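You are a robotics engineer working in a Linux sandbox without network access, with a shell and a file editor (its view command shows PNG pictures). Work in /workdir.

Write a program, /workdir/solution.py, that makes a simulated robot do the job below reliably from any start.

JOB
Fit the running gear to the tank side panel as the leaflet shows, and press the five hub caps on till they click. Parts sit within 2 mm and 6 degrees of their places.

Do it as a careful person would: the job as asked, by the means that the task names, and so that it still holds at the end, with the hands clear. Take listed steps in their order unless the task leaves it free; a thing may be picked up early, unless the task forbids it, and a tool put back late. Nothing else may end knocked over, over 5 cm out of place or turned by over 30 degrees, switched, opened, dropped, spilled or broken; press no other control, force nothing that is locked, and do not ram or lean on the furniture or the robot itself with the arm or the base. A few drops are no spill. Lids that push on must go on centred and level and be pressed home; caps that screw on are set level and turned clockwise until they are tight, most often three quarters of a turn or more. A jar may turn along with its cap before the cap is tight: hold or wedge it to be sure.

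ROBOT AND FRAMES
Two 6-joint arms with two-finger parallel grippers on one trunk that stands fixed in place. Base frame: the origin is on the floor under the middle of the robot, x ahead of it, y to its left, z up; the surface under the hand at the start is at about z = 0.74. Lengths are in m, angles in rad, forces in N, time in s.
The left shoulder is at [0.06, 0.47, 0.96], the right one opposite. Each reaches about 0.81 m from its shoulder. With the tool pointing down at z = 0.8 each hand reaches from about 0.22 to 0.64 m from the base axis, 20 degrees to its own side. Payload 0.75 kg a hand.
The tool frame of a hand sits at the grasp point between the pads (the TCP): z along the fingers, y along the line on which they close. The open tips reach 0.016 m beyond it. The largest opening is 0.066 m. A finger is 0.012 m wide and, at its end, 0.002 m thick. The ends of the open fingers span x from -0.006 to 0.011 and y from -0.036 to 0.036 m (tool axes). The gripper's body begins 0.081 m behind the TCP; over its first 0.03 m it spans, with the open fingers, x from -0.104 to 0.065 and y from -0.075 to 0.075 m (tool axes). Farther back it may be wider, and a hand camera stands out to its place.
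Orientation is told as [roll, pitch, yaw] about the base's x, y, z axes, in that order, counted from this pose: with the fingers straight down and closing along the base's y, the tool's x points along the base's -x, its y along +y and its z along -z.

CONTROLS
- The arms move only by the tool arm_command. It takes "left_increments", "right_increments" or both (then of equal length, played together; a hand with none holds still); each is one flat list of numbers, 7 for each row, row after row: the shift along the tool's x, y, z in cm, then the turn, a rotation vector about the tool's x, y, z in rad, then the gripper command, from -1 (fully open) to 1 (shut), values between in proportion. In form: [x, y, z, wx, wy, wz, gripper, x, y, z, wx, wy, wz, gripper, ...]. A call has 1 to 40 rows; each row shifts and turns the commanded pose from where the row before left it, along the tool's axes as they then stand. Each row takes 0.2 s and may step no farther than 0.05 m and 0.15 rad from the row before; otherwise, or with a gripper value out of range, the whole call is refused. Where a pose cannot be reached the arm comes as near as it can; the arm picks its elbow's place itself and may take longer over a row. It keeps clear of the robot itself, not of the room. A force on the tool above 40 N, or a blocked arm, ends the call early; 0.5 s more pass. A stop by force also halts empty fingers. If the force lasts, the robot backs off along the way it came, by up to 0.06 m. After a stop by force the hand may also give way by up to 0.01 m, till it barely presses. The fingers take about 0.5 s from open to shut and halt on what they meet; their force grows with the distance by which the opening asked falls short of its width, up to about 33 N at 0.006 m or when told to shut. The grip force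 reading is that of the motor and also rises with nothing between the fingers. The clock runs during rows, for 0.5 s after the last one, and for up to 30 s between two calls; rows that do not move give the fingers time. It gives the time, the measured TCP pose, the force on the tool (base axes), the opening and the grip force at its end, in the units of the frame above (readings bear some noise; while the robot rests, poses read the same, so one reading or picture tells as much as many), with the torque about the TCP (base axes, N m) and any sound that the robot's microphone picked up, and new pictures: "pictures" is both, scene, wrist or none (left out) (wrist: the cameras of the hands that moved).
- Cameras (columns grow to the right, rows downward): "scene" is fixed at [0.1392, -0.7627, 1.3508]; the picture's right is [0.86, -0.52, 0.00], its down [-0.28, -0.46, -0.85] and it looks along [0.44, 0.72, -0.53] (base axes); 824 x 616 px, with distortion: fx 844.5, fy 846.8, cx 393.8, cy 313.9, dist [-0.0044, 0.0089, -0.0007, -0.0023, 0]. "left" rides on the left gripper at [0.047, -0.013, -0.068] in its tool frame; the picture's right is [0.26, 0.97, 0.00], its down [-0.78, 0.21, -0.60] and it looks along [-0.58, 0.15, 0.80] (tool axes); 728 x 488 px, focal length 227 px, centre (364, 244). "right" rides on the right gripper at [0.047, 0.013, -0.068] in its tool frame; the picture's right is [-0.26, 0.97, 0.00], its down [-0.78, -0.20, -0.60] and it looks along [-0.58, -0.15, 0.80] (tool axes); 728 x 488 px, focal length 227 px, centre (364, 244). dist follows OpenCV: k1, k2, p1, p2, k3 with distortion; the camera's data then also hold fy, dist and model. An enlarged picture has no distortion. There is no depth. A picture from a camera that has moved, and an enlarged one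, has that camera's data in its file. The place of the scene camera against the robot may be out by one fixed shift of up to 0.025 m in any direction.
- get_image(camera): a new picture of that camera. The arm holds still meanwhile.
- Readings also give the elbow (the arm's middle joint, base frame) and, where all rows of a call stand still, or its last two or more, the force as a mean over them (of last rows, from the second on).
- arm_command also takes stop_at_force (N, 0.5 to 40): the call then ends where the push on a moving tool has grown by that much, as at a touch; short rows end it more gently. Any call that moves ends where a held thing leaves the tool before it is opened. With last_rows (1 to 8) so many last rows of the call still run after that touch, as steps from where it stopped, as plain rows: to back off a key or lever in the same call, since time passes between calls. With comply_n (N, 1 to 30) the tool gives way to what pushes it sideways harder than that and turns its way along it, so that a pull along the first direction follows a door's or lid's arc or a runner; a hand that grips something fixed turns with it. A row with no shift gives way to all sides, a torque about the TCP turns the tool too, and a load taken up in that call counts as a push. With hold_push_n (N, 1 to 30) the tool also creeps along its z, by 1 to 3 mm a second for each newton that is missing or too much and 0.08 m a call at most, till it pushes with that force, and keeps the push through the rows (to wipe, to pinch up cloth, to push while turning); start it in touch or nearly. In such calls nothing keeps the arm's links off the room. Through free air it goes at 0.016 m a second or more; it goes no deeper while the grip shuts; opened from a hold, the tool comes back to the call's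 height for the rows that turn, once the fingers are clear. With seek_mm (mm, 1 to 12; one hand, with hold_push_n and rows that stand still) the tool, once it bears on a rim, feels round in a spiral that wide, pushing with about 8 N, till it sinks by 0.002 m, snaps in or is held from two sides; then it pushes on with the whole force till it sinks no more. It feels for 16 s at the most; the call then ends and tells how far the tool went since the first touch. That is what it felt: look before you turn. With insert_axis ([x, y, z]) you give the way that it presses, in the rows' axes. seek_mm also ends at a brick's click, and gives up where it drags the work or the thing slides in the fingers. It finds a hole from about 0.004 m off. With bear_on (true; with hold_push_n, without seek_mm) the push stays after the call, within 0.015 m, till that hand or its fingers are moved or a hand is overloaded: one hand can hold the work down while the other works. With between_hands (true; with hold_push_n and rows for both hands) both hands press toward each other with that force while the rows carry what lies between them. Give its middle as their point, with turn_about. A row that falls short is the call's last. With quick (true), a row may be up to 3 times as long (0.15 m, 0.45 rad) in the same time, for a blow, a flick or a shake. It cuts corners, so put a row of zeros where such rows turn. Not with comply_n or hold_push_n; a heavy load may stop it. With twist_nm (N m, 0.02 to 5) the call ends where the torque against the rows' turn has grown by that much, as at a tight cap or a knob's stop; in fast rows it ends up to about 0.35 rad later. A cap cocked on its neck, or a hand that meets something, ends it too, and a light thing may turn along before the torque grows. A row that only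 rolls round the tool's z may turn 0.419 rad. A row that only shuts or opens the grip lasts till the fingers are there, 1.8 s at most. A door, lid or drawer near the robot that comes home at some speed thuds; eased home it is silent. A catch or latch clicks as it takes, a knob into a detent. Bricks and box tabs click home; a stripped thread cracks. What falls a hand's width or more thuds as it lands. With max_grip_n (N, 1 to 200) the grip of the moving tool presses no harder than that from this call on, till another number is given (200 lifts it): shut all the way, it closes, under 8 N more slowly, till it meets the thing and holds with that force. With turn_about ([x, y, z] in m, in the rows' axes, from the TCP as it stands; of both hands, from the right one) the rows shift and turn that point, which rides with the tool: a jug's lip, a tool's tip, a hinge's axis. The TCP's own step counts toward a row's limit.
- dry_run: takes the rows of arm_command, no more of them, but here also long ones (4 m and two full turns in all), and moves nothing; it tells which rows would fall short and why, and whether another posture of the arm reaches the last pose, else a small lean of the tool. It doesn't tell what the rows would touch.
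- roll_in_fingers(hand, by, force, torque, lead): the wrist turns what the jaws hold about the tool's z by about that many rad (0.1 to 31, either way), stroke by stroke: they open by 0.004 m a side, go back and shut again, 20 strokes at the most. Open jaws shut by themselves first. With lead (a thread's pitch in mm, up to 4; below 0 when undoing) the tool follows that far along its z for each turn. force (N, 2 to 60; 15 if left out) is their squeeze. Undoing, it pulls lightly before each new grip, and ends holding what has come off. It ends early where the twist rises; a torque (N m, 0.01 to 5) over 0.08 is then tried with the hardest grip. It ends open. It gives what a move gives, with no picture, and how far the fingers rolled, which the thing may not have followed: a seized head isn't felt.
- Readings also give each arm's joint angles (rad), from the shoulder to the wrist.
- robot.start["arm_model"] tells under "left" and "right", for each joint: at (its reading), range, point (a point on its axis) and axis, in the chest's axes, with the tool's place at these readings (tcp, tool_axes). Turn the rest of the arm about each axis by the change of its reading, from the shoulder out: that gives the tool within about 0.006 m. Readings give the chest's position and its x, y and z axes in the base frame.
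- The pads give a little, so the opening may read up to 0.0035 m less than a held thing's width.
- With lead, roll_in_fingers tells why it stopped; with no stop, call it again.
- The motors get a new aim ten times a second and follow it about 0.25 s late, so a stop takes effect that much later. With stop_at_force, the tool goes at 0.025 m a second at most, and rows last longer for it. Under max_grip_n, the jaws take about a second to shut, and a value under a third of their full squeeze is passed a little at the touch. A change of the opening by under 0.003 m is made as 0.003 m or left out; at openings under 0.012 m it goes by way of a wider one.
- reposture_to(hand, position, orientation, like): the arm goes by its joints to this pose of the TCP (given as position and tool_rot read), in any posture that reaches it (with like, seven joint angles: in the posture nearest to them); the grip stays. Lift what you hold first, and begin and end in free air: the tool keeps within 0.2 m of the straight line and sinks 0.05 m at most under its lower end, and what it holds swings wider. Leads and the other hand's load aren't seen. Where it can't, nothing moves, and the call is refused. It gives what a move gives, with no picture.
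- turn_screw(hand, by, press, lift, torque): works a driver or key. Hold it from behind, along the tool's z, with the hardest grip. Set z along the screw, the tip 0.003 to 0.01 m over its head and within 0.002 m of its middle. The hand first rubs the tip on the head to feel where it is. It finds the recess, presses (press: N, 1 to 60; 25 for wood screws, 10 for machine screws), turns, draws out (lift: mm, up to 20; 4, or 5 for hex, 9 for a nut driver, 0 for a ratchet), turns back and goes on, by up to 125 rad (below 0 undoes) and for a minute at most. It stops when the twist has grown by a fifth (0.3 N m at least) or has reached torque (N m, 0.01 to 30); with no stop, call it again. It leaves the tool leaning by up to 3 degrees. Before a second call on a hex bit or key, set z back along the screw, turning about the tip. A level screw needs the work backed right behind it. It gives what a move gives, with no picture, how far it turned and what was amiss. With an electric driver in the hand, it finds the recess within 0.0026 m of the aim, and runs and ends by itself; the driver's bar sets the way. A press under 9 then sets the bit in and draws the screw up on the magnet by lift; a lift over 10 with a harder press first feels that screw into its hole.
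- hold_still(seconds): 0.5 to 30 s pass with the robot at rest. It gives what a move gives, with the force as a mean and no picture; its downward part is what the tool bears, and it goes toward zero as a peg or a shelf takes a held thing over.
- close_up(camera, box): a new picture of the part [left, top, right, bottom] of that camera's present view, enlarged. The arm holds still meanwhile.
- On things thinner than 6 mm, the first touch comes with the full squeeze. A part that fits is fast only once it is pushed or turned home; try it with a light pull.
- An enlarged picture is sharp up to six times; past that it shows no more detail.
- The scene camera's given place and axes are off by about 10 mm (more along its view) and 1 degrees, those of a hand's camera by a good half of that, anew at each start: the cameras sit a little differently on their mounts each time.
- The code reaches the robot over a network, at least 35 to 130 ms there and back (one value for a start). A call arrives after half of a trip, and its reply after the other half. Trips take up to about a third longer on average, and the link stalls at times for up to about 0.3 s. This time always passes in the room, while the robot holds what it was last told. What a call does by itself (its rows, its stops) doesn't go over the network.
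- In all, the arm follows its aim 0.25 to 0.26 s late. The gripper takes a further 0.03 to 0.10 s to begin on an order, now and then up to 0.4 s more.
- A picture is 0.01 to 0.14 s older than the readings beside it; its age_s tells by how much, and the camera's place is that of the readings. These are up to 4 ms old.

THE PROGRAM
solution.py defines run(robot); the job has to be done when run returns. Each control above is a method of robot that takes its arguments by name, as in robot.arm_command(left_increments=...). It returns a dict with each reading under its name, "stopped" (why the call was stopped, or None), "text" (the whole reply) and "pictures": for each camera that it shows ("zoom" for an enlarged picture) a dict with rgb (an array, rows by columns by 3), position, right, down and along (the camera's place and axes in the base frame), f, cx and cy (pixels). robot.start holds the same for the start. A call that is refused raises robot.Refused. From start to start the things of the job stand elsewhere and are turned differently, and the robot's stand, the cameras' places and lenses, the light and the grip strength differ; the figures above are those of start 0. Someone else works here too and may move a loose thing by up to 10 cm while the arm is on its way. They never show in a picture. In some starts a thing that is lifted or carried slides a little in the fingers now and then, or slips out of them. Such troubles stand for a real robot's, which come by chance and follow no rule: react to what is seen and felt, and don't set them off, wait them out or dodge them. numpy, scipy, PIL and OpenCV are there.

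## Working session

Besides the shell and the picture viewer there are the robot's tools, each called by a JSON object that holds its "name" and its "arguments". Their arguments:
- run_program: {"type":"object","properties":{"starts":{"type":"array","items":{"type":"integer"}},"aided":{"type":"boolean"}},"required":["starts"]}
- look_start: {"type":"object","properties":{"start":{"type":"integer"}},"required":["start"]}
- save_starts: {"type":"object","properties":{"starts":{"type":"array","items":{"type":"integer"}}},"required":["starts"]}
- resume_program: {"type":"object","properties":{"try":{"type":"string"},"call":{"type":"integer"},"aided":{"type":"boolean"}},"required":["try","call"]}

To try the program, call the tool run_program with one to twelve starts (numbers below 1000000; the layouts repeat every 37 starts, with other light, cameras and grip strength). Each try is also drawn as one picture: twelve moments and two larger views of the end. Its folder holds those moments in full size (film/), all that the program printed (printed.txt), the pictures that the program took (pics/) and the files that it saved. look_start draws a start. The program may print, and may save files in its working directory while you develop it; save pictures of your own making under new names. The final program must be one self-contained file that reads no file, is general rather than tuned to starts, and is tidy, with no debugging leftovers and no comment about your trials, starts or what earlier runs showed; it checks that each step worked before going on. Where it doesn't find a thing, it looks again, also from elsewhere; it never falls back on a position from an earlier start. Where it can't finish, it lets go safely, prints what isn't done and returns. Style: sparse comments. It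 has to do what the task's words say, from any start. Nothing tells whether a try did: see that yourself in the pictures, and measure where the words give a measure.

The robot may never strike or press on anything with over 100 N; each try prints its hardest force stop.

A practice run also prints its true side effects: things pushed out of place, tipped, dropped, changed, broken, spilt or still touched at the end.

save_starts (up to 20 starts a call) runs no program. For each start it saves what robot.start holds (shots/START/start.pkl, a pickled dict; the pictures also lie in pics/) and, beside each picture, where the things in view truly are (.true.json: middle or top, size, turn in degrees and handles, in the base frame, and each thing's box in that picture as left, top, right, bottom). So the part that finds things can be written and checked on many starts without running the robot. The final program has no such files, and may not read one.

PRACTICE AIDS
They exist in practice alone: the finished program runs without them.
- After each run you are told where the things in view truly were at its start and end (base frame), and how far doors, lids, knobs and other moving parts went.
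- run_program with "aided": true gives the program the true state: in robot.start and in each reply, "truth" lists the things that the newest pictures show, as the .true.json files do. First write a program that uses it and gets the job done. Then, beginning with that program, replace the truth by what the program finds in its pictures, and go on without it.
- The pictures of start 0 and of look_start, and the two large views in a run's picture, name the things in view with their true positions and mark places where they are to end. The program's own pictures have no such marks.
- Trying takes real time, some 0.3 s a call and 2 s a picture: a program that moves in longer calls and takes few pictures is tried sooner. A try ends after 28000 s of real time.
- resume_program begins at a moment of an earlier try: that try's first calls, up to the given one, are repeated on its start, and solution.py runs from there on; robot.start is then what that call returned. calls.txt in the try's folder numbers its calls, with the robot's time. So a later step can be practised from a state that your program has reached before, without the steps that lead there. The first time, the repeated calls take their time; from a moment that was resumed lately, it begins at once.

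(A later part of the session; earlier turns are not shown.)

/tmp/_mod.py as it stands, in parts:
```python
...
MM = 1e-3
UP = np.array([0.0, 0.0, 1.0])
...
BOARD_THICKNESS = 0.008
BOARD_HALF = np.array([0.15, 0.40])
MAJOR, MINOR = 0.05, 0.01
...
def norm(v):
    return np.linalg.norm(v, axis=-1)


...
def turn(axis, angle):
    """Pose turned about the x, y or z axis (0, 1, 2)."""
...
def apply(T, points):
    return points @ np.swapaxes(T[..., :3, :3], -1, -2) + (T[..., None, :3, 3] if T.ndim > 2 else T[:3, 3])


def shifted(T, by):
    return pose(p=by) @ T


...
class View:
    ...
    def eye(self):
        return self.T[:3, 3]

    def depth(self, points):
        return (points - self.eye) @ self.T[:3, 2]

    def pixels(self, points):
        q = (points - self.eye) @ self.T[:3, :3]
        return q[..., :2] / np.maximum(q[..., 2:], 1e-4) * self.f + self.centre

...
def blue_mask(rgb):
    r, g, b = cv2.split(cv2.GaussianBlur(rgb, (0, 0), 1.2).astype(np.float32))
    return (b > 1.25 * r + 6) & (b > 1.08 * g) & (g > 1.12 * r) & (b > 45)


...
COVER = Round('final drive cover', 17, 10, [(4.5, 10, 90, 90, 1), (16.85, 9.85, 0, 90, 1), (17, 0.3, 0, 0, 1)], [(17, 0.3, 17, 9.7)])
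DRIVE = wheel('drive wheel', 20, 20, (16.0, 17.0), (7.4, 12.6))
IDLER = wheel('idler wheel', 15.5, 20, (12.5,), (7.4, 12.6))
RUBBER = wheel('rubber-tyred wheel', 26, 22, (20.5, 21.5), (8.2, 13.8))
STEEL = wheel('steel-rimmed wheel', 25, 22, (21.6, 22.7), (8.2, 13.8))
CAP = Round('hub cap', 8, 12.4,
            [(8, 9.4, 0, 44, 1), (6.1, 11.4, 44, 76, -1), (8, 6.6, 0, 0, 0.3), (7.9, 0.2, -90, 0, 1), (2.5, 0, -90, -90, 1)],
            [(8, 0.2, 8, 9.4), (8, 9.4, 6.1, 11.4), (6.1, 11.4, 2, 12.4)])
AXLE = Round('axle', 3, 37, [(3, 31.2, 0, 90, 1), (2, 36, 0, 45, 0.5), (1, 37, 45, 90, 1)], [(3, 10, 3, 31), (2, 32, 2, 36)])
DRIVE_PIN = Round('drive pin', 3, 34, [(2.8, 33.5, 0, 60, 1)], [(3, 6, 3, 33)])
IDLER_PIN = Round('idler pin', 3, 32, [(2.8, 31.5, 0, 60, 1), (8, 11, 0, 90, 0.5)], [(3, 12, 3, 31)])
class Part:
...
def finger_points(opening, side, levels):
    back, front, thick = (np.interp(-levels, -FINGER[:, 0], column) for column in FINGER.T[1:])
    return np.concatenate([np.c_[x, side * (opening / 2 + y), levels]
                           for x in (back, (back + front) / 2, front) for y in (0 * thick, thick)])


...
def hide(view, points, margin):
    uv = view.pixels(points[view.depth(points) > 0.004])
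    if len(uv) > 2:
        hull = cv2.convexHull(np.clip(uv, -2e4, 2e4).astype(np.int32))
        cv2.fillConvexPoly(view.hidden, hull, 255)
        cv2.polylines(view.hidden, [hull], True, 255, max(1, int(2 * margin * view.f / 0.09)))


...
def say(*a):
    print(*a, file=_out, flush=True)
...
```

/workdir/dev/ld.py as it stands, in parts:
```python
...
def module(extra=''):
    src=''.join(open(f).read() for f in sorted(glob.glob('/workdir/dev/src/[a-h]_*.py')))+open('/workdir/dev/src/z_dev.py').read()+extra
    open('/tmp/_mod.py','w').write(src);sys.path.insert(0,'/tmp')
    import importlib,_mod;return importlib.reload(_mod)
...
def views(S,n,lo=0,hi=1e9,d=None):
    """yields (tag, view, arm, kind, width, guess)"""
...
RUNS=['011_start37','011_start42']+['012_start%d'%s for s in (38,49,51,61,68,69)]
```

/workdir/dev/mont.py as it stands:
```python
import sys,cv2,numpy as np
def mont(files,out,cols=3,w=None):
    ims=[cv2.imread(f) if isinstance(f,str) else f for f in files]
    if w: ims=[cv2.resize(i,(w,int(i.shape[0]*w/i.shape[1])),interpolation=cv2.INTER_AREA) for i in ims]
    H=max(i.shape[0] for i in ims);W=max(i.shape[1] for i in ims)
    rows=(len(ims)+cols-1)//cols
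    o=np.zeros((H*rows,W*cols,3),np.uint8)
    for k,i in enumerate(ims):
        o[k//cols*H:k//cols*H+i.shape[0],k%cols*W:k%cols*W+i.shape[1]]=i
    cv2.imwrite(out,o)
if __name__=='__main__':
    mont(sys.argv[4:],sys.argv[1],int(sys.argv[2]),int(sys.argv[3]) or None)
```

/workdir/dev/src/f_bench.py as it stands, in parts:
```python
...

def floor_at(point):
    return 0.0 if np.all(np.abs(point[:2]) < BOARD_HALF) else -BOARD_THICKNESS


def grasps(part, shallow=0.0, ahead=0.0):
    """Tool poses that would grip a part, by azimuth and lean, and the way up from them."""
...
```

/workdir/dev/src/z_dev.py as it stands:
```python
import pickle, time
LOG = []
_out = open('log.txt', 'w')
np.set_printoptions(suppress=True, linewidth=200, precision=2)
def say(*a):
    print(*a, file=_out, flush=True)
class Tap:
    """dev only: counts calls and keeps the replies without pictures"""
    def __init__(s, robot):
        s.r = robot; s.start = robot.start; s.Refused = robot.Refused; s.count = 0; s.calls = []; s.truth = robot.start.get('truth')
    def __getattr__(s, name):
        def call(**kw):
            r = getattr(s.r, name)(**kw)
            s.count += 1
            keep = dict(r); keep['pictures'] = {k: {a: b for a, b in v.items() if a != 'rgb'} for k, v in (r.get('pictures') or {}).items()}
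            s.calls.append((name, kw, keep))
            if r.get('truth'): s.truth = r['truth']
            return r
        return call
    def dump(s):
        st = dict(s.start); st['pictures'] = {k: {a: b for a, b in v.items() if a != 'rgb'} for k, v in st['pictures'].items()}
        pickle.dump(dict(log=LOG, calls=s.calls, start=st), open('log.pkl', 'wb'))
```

View /tmp/m.png

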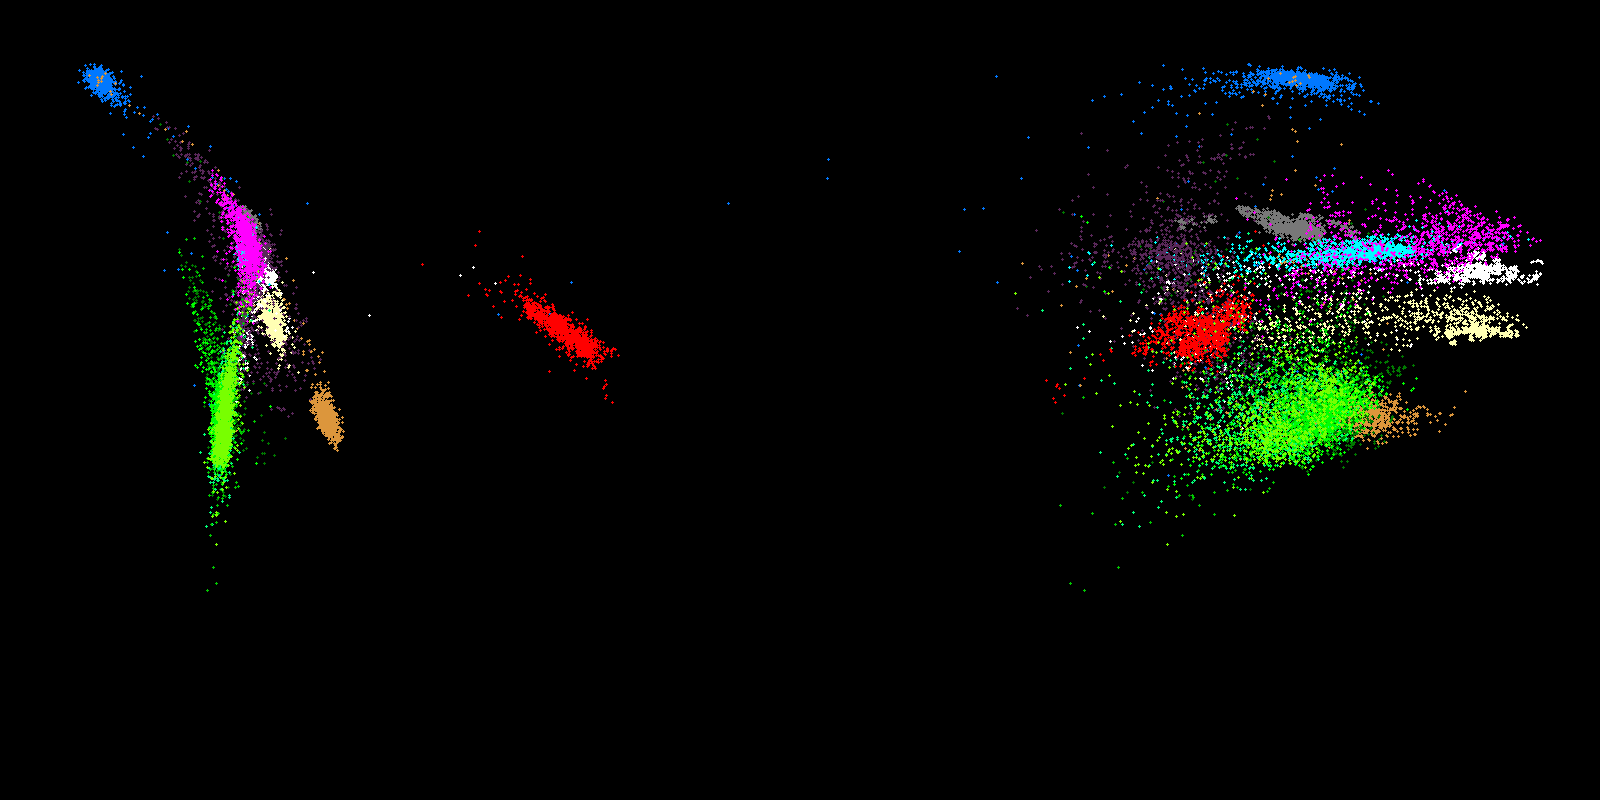

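```bash
cd /workdir/dev; cat > src/d_find.py <<'E'


# ---------------------------------------------------------------- finding things by their colours

UNSEEN, BLUE, WOOD, GREEN, RED, GREY, OTHER = range(7)
CELL = 1.5 * MM
CHART = np.stack(np.meshgrid(np.arange(-0.24, 0.33, CELL), np.arange(-0.52, 0.52, CELL), (0.0,), indexing='ij'), -1)[:, :, 0]

# rings on each part's face: inner and outer radius in mm, their colours, the share that is expected to have them
MARKINGS = {
    RUBBER: [(6, 19, [GREEN], 0.9), (22.5, 25.5, [GREY], 0.7)],
    STEEL: [(6, 23, [GREY], 0.95), (32, 36, [BLUE, WOOD, GREEN], 0.6)],
    DRIVE: [(6, 14, [GREEN], 0.9), (17, 19.5, [GREY], 0.7), (25, 28, [BLUE, WOOD], 0.6)],
    COVER: [(6, 15, [RED], 0.9)],
    IDLER: [(6, 14, [GREEN], 0.95), (18.5, 22, [BLUE, WOOD], 0.6)],
    CAP: [(0, 6, [GREEN], 0.9), (12, 15, [BLUE, WOOD, GREY], 0.85)],
}

# the side panel in its own frame, in mm: the plate's outline and the pins, from the drive end on
PLATE = np.array([(8, 190), (22, 177), (22, -177), (8, -190), (-22, -150), (-22, 165)]) * MM
PINS = [(DRIVE_PIN, 4.5, 168.7), *((AXLE, -19.5, y) for y in (116.4, 62.3, 8.2, -56.2, -112.4)), (IDLER_PIN, 4.5, -168.7)]
SWING_ARM = np.array([(-7, 1), (1, 7), (21, -17), (13, -25)]) * MM
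LEAFLET_HALF = 0.21


def colours(view):
    """Sorts the pixels by colour, with the mat for a white card."""
    tone = np.log(view.smooth + 4)
    blue = blue_mask(view.rgb)
    red, green, blue = np.moveaxis(tone - (np.median(tone[blue], 0) if blue.sum() > 500 else (4.25, 4.62, 4.92)), -1, 0)
    warm, cool = red - green, blue - green
    return np.select([view.hidden > 0, warm > 0.85, cool > -0.17, (warm < 0.43) & (cool < -0.51), (warm > 0.45) & (cool < -0.51), warm < 0.55],
                     [UNSEEN, RED, BLUE, GREEN, WOOD, GREY], OTHER).astype(np.uint8)


def colours_at(view, labels, points, reach=0.42):
    uv = np.clip(view.pixels(points), -1e4, 1e4).astype(np.float32)
    sight = view.eye - points
    clear = (view.depth(points) > 0.02) & (norm(sight) < np.minimum(reach, 2.2 * sight[..., 2]))
    return cv2.remap(labels, uv, None, cv2.INTER_NEAREST) * clear


def evidence(views, points, wanted, reach=0.42):
    """Between -1 and 1: whether the views show this colour at the points."""
    seen = np.array([colours_at(view, colours(view), points, reach) for view in views])
    return ((2 * (seen == wanted).sum(0) - (seen != UNSEEN).sum(0)) / ((seen != UNSEEN).sum(0) + 0.3)).astype(np.float32)


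def find_board(views):
    """The middle of the board, which is a crossing of major grid lines, or None if that is not plain yet."""
    points = np.stack(np.meshgrid(np.arange(0.005, 1, 0.01), np.arange(-0.895, 0.9, 0.01), (0.0,), indexing='ij'), -1)[:, :, 0]
    squares = evidence(views, points, BLUE, 0.55).reshape(20, 5, 36, 5).mean((1, 3))
    scores = cv2.matchTemplate(squares, np.ones(np.rint(2 * BOARD_HALF / MAJOR).astype(int), np.float32), cv2.TM_CCORR)
    second, best = np.sort(scores.ravel())[-2:]
    corner = np.array(np.unravel_index(scores.argmax(), scores.shape)) * MAJOR - (0, 0.9)
    say('board', corner + BOARD_HALF, best, second)  #D
    return np.r_[corner + BOARD_HALF, 0] if best > 15 and best > second + 1.5 else None


def locate(chart, patches, angles):
    """Lays a pattern of weighted polygons over the chart; gives how well and in what pose it matches best."""
    best = (-np.inf, None)
    for angle in angles:
        corners = [polygon @ turn(2, angle)[:2, :2].T / CELL for polygon, _ in patches]
        half = np.abs(np.concatenate(corners)).max(0).astype(int) + 1
        pattern = np.zeros(2 * half + 1, np.float32)
        for polygon, (_, weight) in zip(corners, patches):
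            cv2.fillPoly(pattern, [np.rint(16 * (polygon + half)[:, ::-1]).astype(np.int32)], weight, shift=4)
        scores = cv2.filter2D(chart, -1, pattern / np.abs(pattern).sum(), borderType=cv2.BORDER_CONSTANT)
        if scores.max() > best[0]:
            best = scores.max(), shifted(turn(2, angle), CHART.reshape(-1, 3)[scores.argmax()]), angle
    return best


def rectangle(x0, x1, y):
    return np.array([(x0, -y), (x1, -y), (x1, y), (x0, y)])


def find_panel(views):
    chart = evidence(views, CHART + 0.004 * UP, GREEN)
    patches = [(rectangle(-0.035, 0.035, 0.2), -1), (PLATE, 1)]
    patches += [(SWING_ARM + np.array([x, y]) * MM, -1) for kind, x, y in PINS if kind is AXLE]
    angle = locate(chart, patches, np.radians(np.arange(0, 360, 3.0)))[2]
    score, frame, _ = locate(chart, patches, angle + np.radians(np.arange(-2, 2.1, 0.25)))
    say('panel', score, frame[:3, 3] * 1e3, np.degrees(_))  #D
    return frame if score > 0.45 else None


def find_leaflet(views):
    """The middle of the leaflet's foot, with x pointing behind it."""
    chart = evidence(views, CHART - BOARD_THICKNESS * UP, GREY) * (CHART[..., 0] > BOARD_HALF[0] - 0.03).astype(np.float32)
    patches = [(rectangle(-0.015, 0.015, LEAFLET_HALF + 0.025), -1), (rectangle(0, 0.015, LEAFLET_HALF), 1)]
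    score, frame, _ = locate(chart, patches, np.radians(np.arange(-30, 30.1, 1.5)))
    say('leaflet', score, frame[:3, 3] * 1e3, np.degrees(_))  #D
    return frame if score > 0.35 else None


def floor_at(point):
    return 0.0 if np.all(np.abs(point[:2]) < BOARD_HALF) else -BOARD_THICKNESS


def spot_parts(view, least):
    """The loose parts that a view seems to show, each with a score; all are taken to be upright."""
    labels, found = colours(view), []
    spread = norm(np.moveaxis(np.mgrid[-25:26, -25:26], 0, -1)) * CELL / MM
    for kind, rings in MARKINGS.items():
        face = CHART + (kind.height - 4 * MM) * UP
        chart, score = colours_at(view, labels, face), 1
        for i, (inner, outer, wanted, expected) in enumerate(rings):
            ring = np.float32((spread >= inner) & (spread <= outer))
            shown, right = (cv2.filter2D(np.float32(mask), -1, ring / ring.sum()) for mask in (chart > 0, np.isin(chart, wanted)))
            share = right / np.maximum(shown, 0.6 if i else 0.9)
            score = score * np.minimum(share / expected, 0.9 + 0.1 * share)
        score = cv2.GaussianBlur(score, (0, 0), 1)
        for at in zip(*np.nonzero((score > least) & (score == ndimage.maximum_filter(score, 15)))):
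            sight = face[at] - view.eye
            top = view.eye + sight * (floor_at(face[at]) + kind.height - 1 * MM - view.eye[2]) / sight[2]
            found.append((float(score[at]), Part(kind, np.r_[top[:2], floor_at(top)])))
    kept = []
    for score, part in sorted(found, key=lambda pair: -pair[0] - 8 * pair[1].kind.radius):
        if not any(overlap(part, other, 6 * MM) for _, other in kept):
            kept.append((score, part))
    return kept


def overlap(a, b, margin=0.0):
    return norm((a.middle - b.middle)[:2]) < max(a.kind.radius, b.kind.radius) + margin
E
python - <<'E'
s=open('/workdir/dev/src/f_bench.py').read()
s=s.replace('''def floor_at(point):
    return 0.0 if np.all(np.abs(point[:2]) < BOARD_HALF) else -BOARD_THICKNESS


''','')
open('/workdir/dev/src/f_bench.py','w').write(s)
E
cat > t19.py <<'E'
from ld import *
import time,itertools
S=module();S.say=print
K={'final':S.COVER,'drive':S.DRIVE,'small':S.IDLER,'rubber-tyred':S.RUBBER,'steel-rimmed':S.STEEL,'hub':S.CAP}
ims=[];good={};bad=[]
for R in RUNS:
    d,V=views(S,R);_,T0,b=[e for e in d['log'] if e[0]=='truth'][0]
    M={e[1]:e[3] for e in d['log'] if e[0]=='cal'}
    V=[v for v in V if v.kind=='look' and v.fixed and v.tag[0] in('survey','lookout','hover')]
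    for v in V:
        tool=v.T@np.linalg.inv(M[v.arm])
        for s in(1,-1):S.hide(v,S.apply(tool,S.finger_points(v.width,s,np.linspace(-.081,.016,20))),.0025)
    print(R,b)
    for a in('left','right'):
        W=[v for v in V if v.arm==a and v.tag[0]=='lookout'];o=np.rint(b/.05)*.05
        for v in W:v.T=S.shifted(v.T,o)
        S.find_board(W)
        for v in W:v.T=S.shifted(v.T,-o)
    W=[v for v in V if v.tag[0]!='hover'];t0=time.time()
    P=S.find_panel(W);L=S.find_leaflet(W);t1=time.time()
    ims.append(np.clip(128+127*S.evidence(W,S.CHART+.004*S.UP,S.GREEN),0,255).astype(np.uint8)[150:280])
    for v in V:
        S.hide(v,S.apply(P,np.array([(x,y,z) for x,y in S.PLATE for z in(0,.009)])),.0005)
        if L is not None:S.hide(v,S.apply(L,np.array([(x,y,z) for x,z in((0,-.008),(.09,.25),(.19,-.008)) for y in np.linspace(-.215,.215,20)])),.001)
    TP=[(K[t['name'].split()[0]],np.array(t['centre'])-b-[0,0,.748],t['tilt']) for t in T0 if t['name'].split()[0] in K];best=np.zeros(len(TP));cnt=best*0;err=best*0
    for v in V:
        for sc,p in S.spot_parts(v,.35):
            j=[i for i,(k,c,tl) in enumerate(TP) if k is p.kind and S.norm((c-p.middle)[:2])<k.radius+.002]
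            if j:
                if v.tag[0]!='hover':
                    cnt[j[0]]+=sc>.6
                    if sc>best[j[0]]:best[j[0]]=sc;err[j[0]]=S.norm((TP[j[0]][1]-p.middle)[:2])*1e3
            else: bad.append((sc,R,v.k,p.kind.name,np.round(p.foot[:2]*1e3),[k.name[:6] for k,c,tl in TP if S.norm((c-p.middle)[:2])<.04]))
    print('  ',' '.join('%s:%.2f/%d/%.0f'%(k.name[0],s,c,e) for (k,_,_),s,c,e in zip(TP,best,cnt,err)),'%.1fs %.2f/view'%(t1-t0,(time.time()-t1)/len(V)))
for x in sorted(bad,key=lambda x:-x[0])[:22]:print('%.2f'%x[0],*x[1:])
print(len(bad),sum(x[0]>.6 for x in bad))
cv2.imwrite('/tmp/m.png',cv2.resize(np.vstack(ims[:3]),None,fx=2,fy=2))
E
python t19.py
```

```text
011_start37 [0.48 0.   0.  ]
board [0.5 0. ] 41.19586 36.485977
board [0.5 0. ] 43.745975 40.073574
panel 0.6636983 [73.5  2.   0. ] -0.25
leaflet 0.6591 [219.  50.   0.] 3.0000000000000004
   r:0.74/2/15 s:0.99/5/2 s:1.00/4/2 s:1.00/5/2 r:0.95/4/1 f:1.00/4/1 d:0.91/3/3 i:0.98/5/3 h:0.95/4/1 h:0.99/4/2 h:0.93/2/4 h:0.99/5/4 h:0.99/6/5 2.3s 0.36/view
011_start42 [ 0.43 -0.05  0.  ]
board [ 0.45 -0.05] 32.124046 29.01449
board [ 0.45 -0.05] 44.085007 39.98868
panel 0.6984522 [73.5  0.5  0. ] 0.25
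leaflet 0.8175311 [225.    3.5   0. ] 1.5000000000000002
   r:0.97/2/2 s:1.00/6/1 s:1.00/4/2 s:1.00/4/1 r:0.91/4/1 f:1.00/6/1 d:0.98/6/2 i:0.97/5/3 h:0.99/3/1 h:0.99/7/5 h:0.99/4/4 h:0.99/6/4 h:0.99/5/2 2.3s 0.36/view
012_start38 [0.48 0.   0.  ]
board [0.5 0. ] 38.968433 35.008934
board [0.5 0. ] 40.09295 36.84406
panel 0.6658867 [73.5  2.   0. ] -0.25
leaflet 0.7644632 [232.5  95.    0. ] -12.000000000000002
   r:0.92/6/3 s:1.00/5/2 s:0.98/5/6 s:1.00/5/2 r:0.91/4/1 f:1.00/4/1 d:0.97/5/1 i:0.97/4/2 h:0.99/7/4 h:0.99/4/2 h:0.99/4/2 h:0.99/5/4 h:0.99/6/7 2.3s 0.37/view
012_start49 [ 0.43 -0.05  0.  ]
board [ 0.45 -0.05] 32.088898 27.41246
board [ 0.45 -0.05] 42.639782 39.916035
panel 0.70219946 [73.5  0.5  0. ] 0.25
leaflet 0.81473994 [238.5  32.    0. ] -10.5
   r:0.86/6/1 s:1.00/3/2 s:1.00/5/1 s:1.00/3/2 r:0.91/6/2 f:1.00/3/2 d:0.97/4/1 i:0.98/5/2 h:0.99/6/3 h:0.99/5/5 h:0.99/4/3 h:0.99/4/3 h:0.97/4/1 2.5s 0.38/view
012_start51 [ 0.43 -0.05  0.  ]
board [ 0.45 -0.05] 33.24041 30.012768
board [ 0.45 -0.05] 42.649754 38.7929
panel 0.7057342 [73.5  0.5  0. ] -0.25
leaflet 0.81096596 [217.5 -17.5   0. ] 7.499999999999999
   r:0.92/5/0 s:1.00/3/1 s:1.00/5/1 s:1.00/6/2 r:0.88/4/2 f:1.00/6/2 d:0.94/6/1 i:0.98/4/0 h:0.99/5/5 h:0.99/5/3 h:0.99/3/1 h:0.99/6/3 h:0.99/4/3 2.5s 0.37/view
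012_start61 [ 0.54 -0.05  0.  ]
board [ 0.55 -0.05] 37.513725 33.565376
board [ 0.55 -0.05] 47.246494 42.802345
panel 0.6646484 [73.5  0.5  0. ] 0.25
leaflet 0.8271191 [211.5 -17.5   0. ] -1.5000000000000002
   r:0.00/0/0 s:1.00/4/2 s:1.00/3/5 s:0.99/2/2 r:0.93/4/3 f:1.00/6/2 d:0.96/6/2 i:0.99/5/1 h:0.99/4/3 h:0.98/4/6 h:0.99/4/6 h:0.99/4/3 h:0.99/3/5 2.5s 0.38/view
012_start68 [0.48 0.2  0.  ]
board [0.5 0.2] 53.811813 48.10479
board [0.5 0.2] 28.580883 23.868652
panel 0.6950639 [73.5  0.5  0. ] -0.25
leaflet 0.81612897 [180.  -65.5   0. ] 0.0
   r:0.91/2/2 s:1.00/4/1 s:1.00/4/1 s:0.99/2/13 r:0.95/3/4 f:1.00/4/1 d:0.95/2/0 i:0.96/3/2 h:1.00/4/3 h:0.99/4/5 h:0.99/2/5 h:0.99/3/5 2.4s 0.37/view
012_start69 [0.48 0.1  0.  ]
board [0.5 0.1] 51.71196 47.01631
board [0.5 0.1] 38.698605 33.469616
panel 0.6839838 [73.5  0.5  0. ] 0.25
leaflet 0.70917124 [217.5  90.5   0. ] -1.5000000000000002
   r:0.88/4/2 s:0.98/4/5 s:0.93/3/4 s:1.00/4/2 r:0.92/3/2 f:1.00/6/2 d:0.95/4/1 i:0.98/5/3 h:0.99/4/2 h:0.99/4/2 h:0.99/3/1 h:0.99/3/5 h:0.99/7/6 2.4s 0.37/view
0.99 012_start68 30 hub cap [  -4. -133.] []
0.99 012_start68 8 hub cap [  -7. -130.] []
0.99 012_start68 28 hub cap [  -8. -136.] []
0.98 012_start68 40 hub cap [  -8. -143.] []
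0.98 012_start51 40 hub cap [11. 56.] ['hub ca']
0.98 012_start68 10 hub cap [  -8. -133.] []
0.98 012_start68 35 hub cap [  -8. -140.] []
0.97 012_start68 43 hub cap [ -12. -141.] []
0.97 012_start38 50 steel-rimmed wheel [-237.   83.] []
0.97 012_start69 15 hub cap [  45. -460.] []
0.96 012_start49 13 steel-rimmed wheel [-220.   31.] []
0.96 012_start38 46 steel-rimmed wheel [-211.   63.] []
0.95 012_start69 33 hub cap [  49. -458.] []
0.95 011_start37 35 idler wheel [-168. -182.] ['drive ']
0.95 012_start69 35 hub cap [ -55. -421.] []
0.95 012_start69 33 hub cap [  23. -418.] []
0.94 011_start37 13 steel-rimmed wheel [-225. -177.] []
0.94 012_start69 35 hub cap [  -9. -453.] []
0.93 012_start69 33 hub cap [  21. -454.] []
0.93 012_start61 29 steel-rimmed wheel [ 29. 200.] ['rubber']
0.93 012_start69 35 steel-rimmed wheel [-217. -287.] []
0.93 012_start49 29 idler wheel [  44. -363.] ['idler ']
592 308
```

View /tmp/m.png

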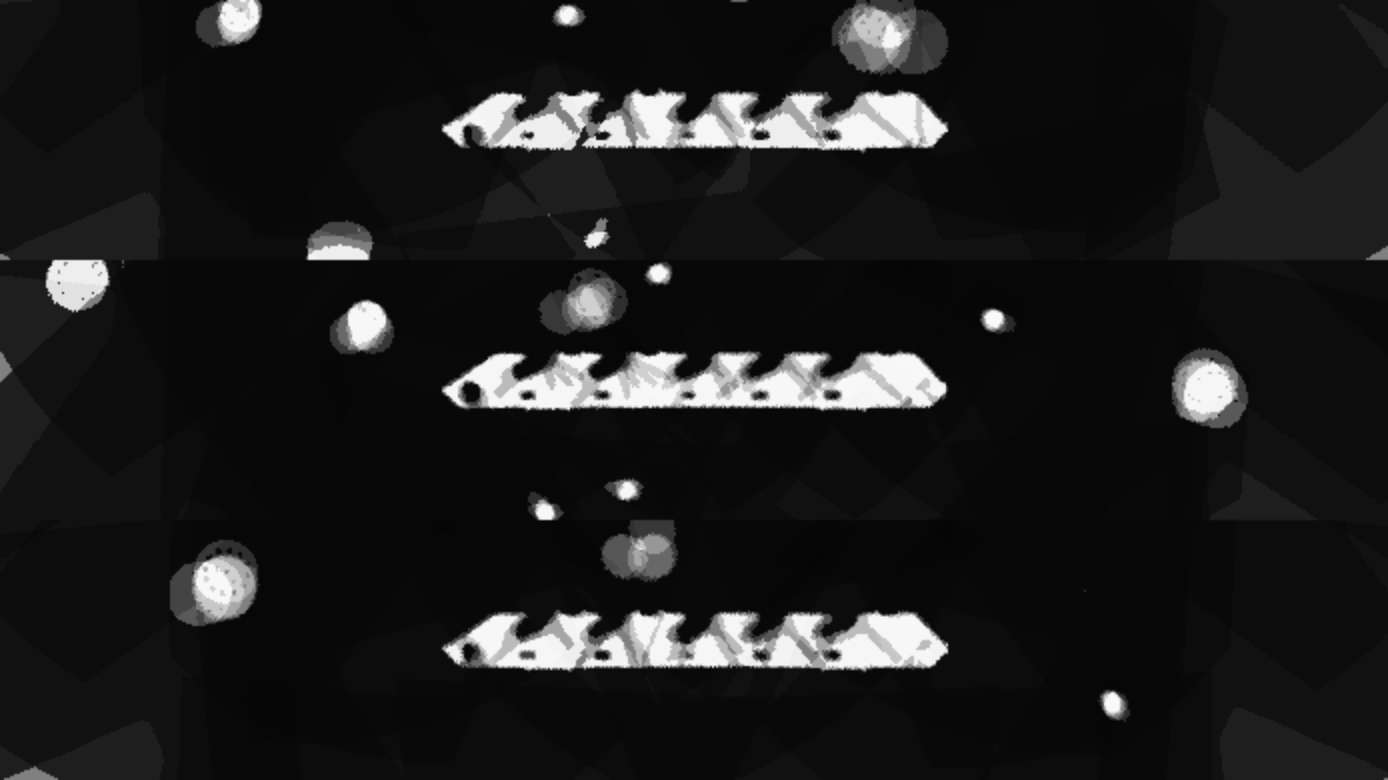

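```bash
cd /workdir/dev; python - <<'E'
s=open('src/d_find.py').read()
s=s.replace("PLATE = np.array([(8, 190), (22, 177), (22, -177), (8, -190), (-22, -150), (-22, 165)]) * MM","PLATE = np.array([(8, 189), (20.5, 177), (20.5, -177), (8, -189), (-20.5, -150), (-20.5, 165)]) * MM")
s=s.replace("UNSEEN, BLUE, WOOD, GREEN, RED, GREY, OTHER = range(7)","UNSEEN, BLUE, WOOD, GREEN, RED, GREY, DARK, OTHER = range(8)")
a=s.index("    return np.select(");b=s.index("def colours_at")
s=s[:a]+'''    rules = [(view.hidden > 0, UNSEEN), (cool < -1.05, OTHER), (warm > 0.85, RED), (cool > -0.17, BLUE),
             ((cool < -0.51) & (warm < 0.42), GREEN), ((cool < -0.51) & (warm > 0.45) & (green > -0.9), WOOD), (green < -0.35, DARK)]
    return np.select(*zip(*rules), GREY).astype(np.uint8)


'''+s[b:]
s=s.replace("(22.5, 25.5, [GREY], 0.7)","(22.5, 25.5, [GREY, DARK], 0.7)").replace("[(6, 23, [GREY], 0.95)","[(6, 23, [GREY], 0.85)").replace("(12, 15, [BLUE, WOOD, GREY], 0.85)","(12, 15, [BLUE, WOOD, GREY, DARK], 0.85)")
open('src/d_find.py','w').write(s)
s=open('t19.py').read()
s=s.replace(";S.say=print",";S.say=lambda *a:0").replace("    print(R,b)\n","").replace("[k.name[:6] for k,c,tl in TP if S.norm((c-p.middle)[:2])<.04]))","[k.name[:6] for k,c,tl in TP if S.norm((c-p.middle)[:2])<.04],crop(v,p)))")
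s=s.replace("ims=[];good","""PAL=np.array([(0,0,0),(255,120,0),(60,150,220),(0,200,0),(0,0,255),(200,200,200),(80,80,80),(255,0,255)],np.uint8)
def crop(v,p):
    c=v.pixels(p.middle);h=.05*v.f/v.depth(p.middle);M=np.array([[80/h,0,80-c[0]*80/h],[0,80/h,80-c[1]*80/h]])
    return np.hstack([cv2.warpAffine(i,M,(160,160),flags=cv2.INTER_NEAREST) for i in(v.rgb[...,::-1].copy(),PAL[S.colours(v)])])
ims=[];good""")
s=s.replace("    TP=[","    if '68' in R:T0=T0+[dict(name='hub',centre=b+[-.008,-.136,.754],tilt=0)]\n    TP=[")
s=s[:s.index('for x in sorted(bad')]+'''bad.sort(key=lambda x:-x[0]);print(len(bad),sum(x[0]>.6 for x in bad),sum(x[0]>.8 for x in bad));ims=[]
for x in bad[:36]:
    im=x[-1].copy();cv2.putText(im,'%.2f %s %s %d %s'%(x[0],x[3][:5],x[1][-2:],x[2],x[4]),(2,14),0,.45,(0,255,255));ims.append(im)
mont(ims,'/tmp/m.png',6)
'''
open('t19.py','w').write(s)
E
python t19.py
```

```text
   r:0.75/2/15 s:0.99/5/2 s:0.99/4/2 s:1.00/5/2 r:0.95/4/1 f:1.00/4/1 d:0.91/3/3 i:0.98/5/3 h:0.94/3/1 h:0.99/4/2 h:0.93/2/4 h:0.99/5/4 h:0.99/6/5 2.2s 0.38/view
   r:0.97/2/2 s:1.00/6/1 s:1.00/4/2 s:1.00/4/1 r:0.92/4/1 f:1.00/6/1 d:0.97/6/2 i:0.97/5/3 h:0.99/3/1 h:0.99/7/5 h:0.99/4/4 h:0.99/6/4 h:0.99/5/2 2.4s 0.38/view
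   r:0.92/6/3 s:1.00/5/1 s:0.99/5/5 s:1.00/5/2 r:0.91/4/1 f:1.00/4/1 d:0.97/5/1 i:0.97/4/2 h:0.99/7/4 h:0.99/4/2 h:0.99/4/2 h:0.99/5/4 h:0.99/6/7 2.4s 0.41/view
   r:0.86/6/1 s:0.99/3/3 s:1.00/5/1 s:1.00/3/1 r:0.91/6/2 f:1.00/3/2 d:0.97/4/1 i:0.98/5/2 h:0.99/6/3 h:0.99/5/5 h:0.99/4/3 h:0.99/4/3 h:0.97/4/1 2.4s 0.40/view
   r:0.92/5/0 s:1.00/3/1 s:1.00/5/1 s:1.00/6/1 r:0.88/4/2 f:1.00/6/2 d:0.94/6/1 i:0.98/4/0 h:0.99/5/5 h:0.99/5/3 h:0.99/3/1 h:0.99/6/3 h:0.99/4/3 2.3s 0.39/view
   r:0.00/0/0 s:1.00/4/1 s:0.99/3/5 s:0.99/2/2 r:0.93/4/3 f:1.00/6/2 d:0.96/6/2 i:0.99/5/1 h:0.99/4/3 h:0.98/4/6 h:0.99/4/6 h:0.99/4/3 h:0.99/3/5 2.4s 0.41/view
   r:0.92/2/2 s:0.99/4/1 s:1.00/4/1 s:0.99/2/14 r:0.95/3/4 f:1.00/4/1 d:0.94/2/0 i:0.96/3/2 h:1.00/4/3 h:0.99/4/5 h:0.99/2/5 h:0.99/3/5 h:0.99/6/5 2.4s 0.41/view
   r:0.91/4/1 s:0.99/4/5 s:0.93/3/5 s:1.00/4/2 r:0.94/3/2 f:1.00/6/2 d:0.95/4/1 i:0.98/5/3 h:0.99/4/2 h:0.99/4/2 h:0.99/3/0 h:0.99/3/5 h:0.99/7/6 2.3s 0.40/view
454 286 108
```

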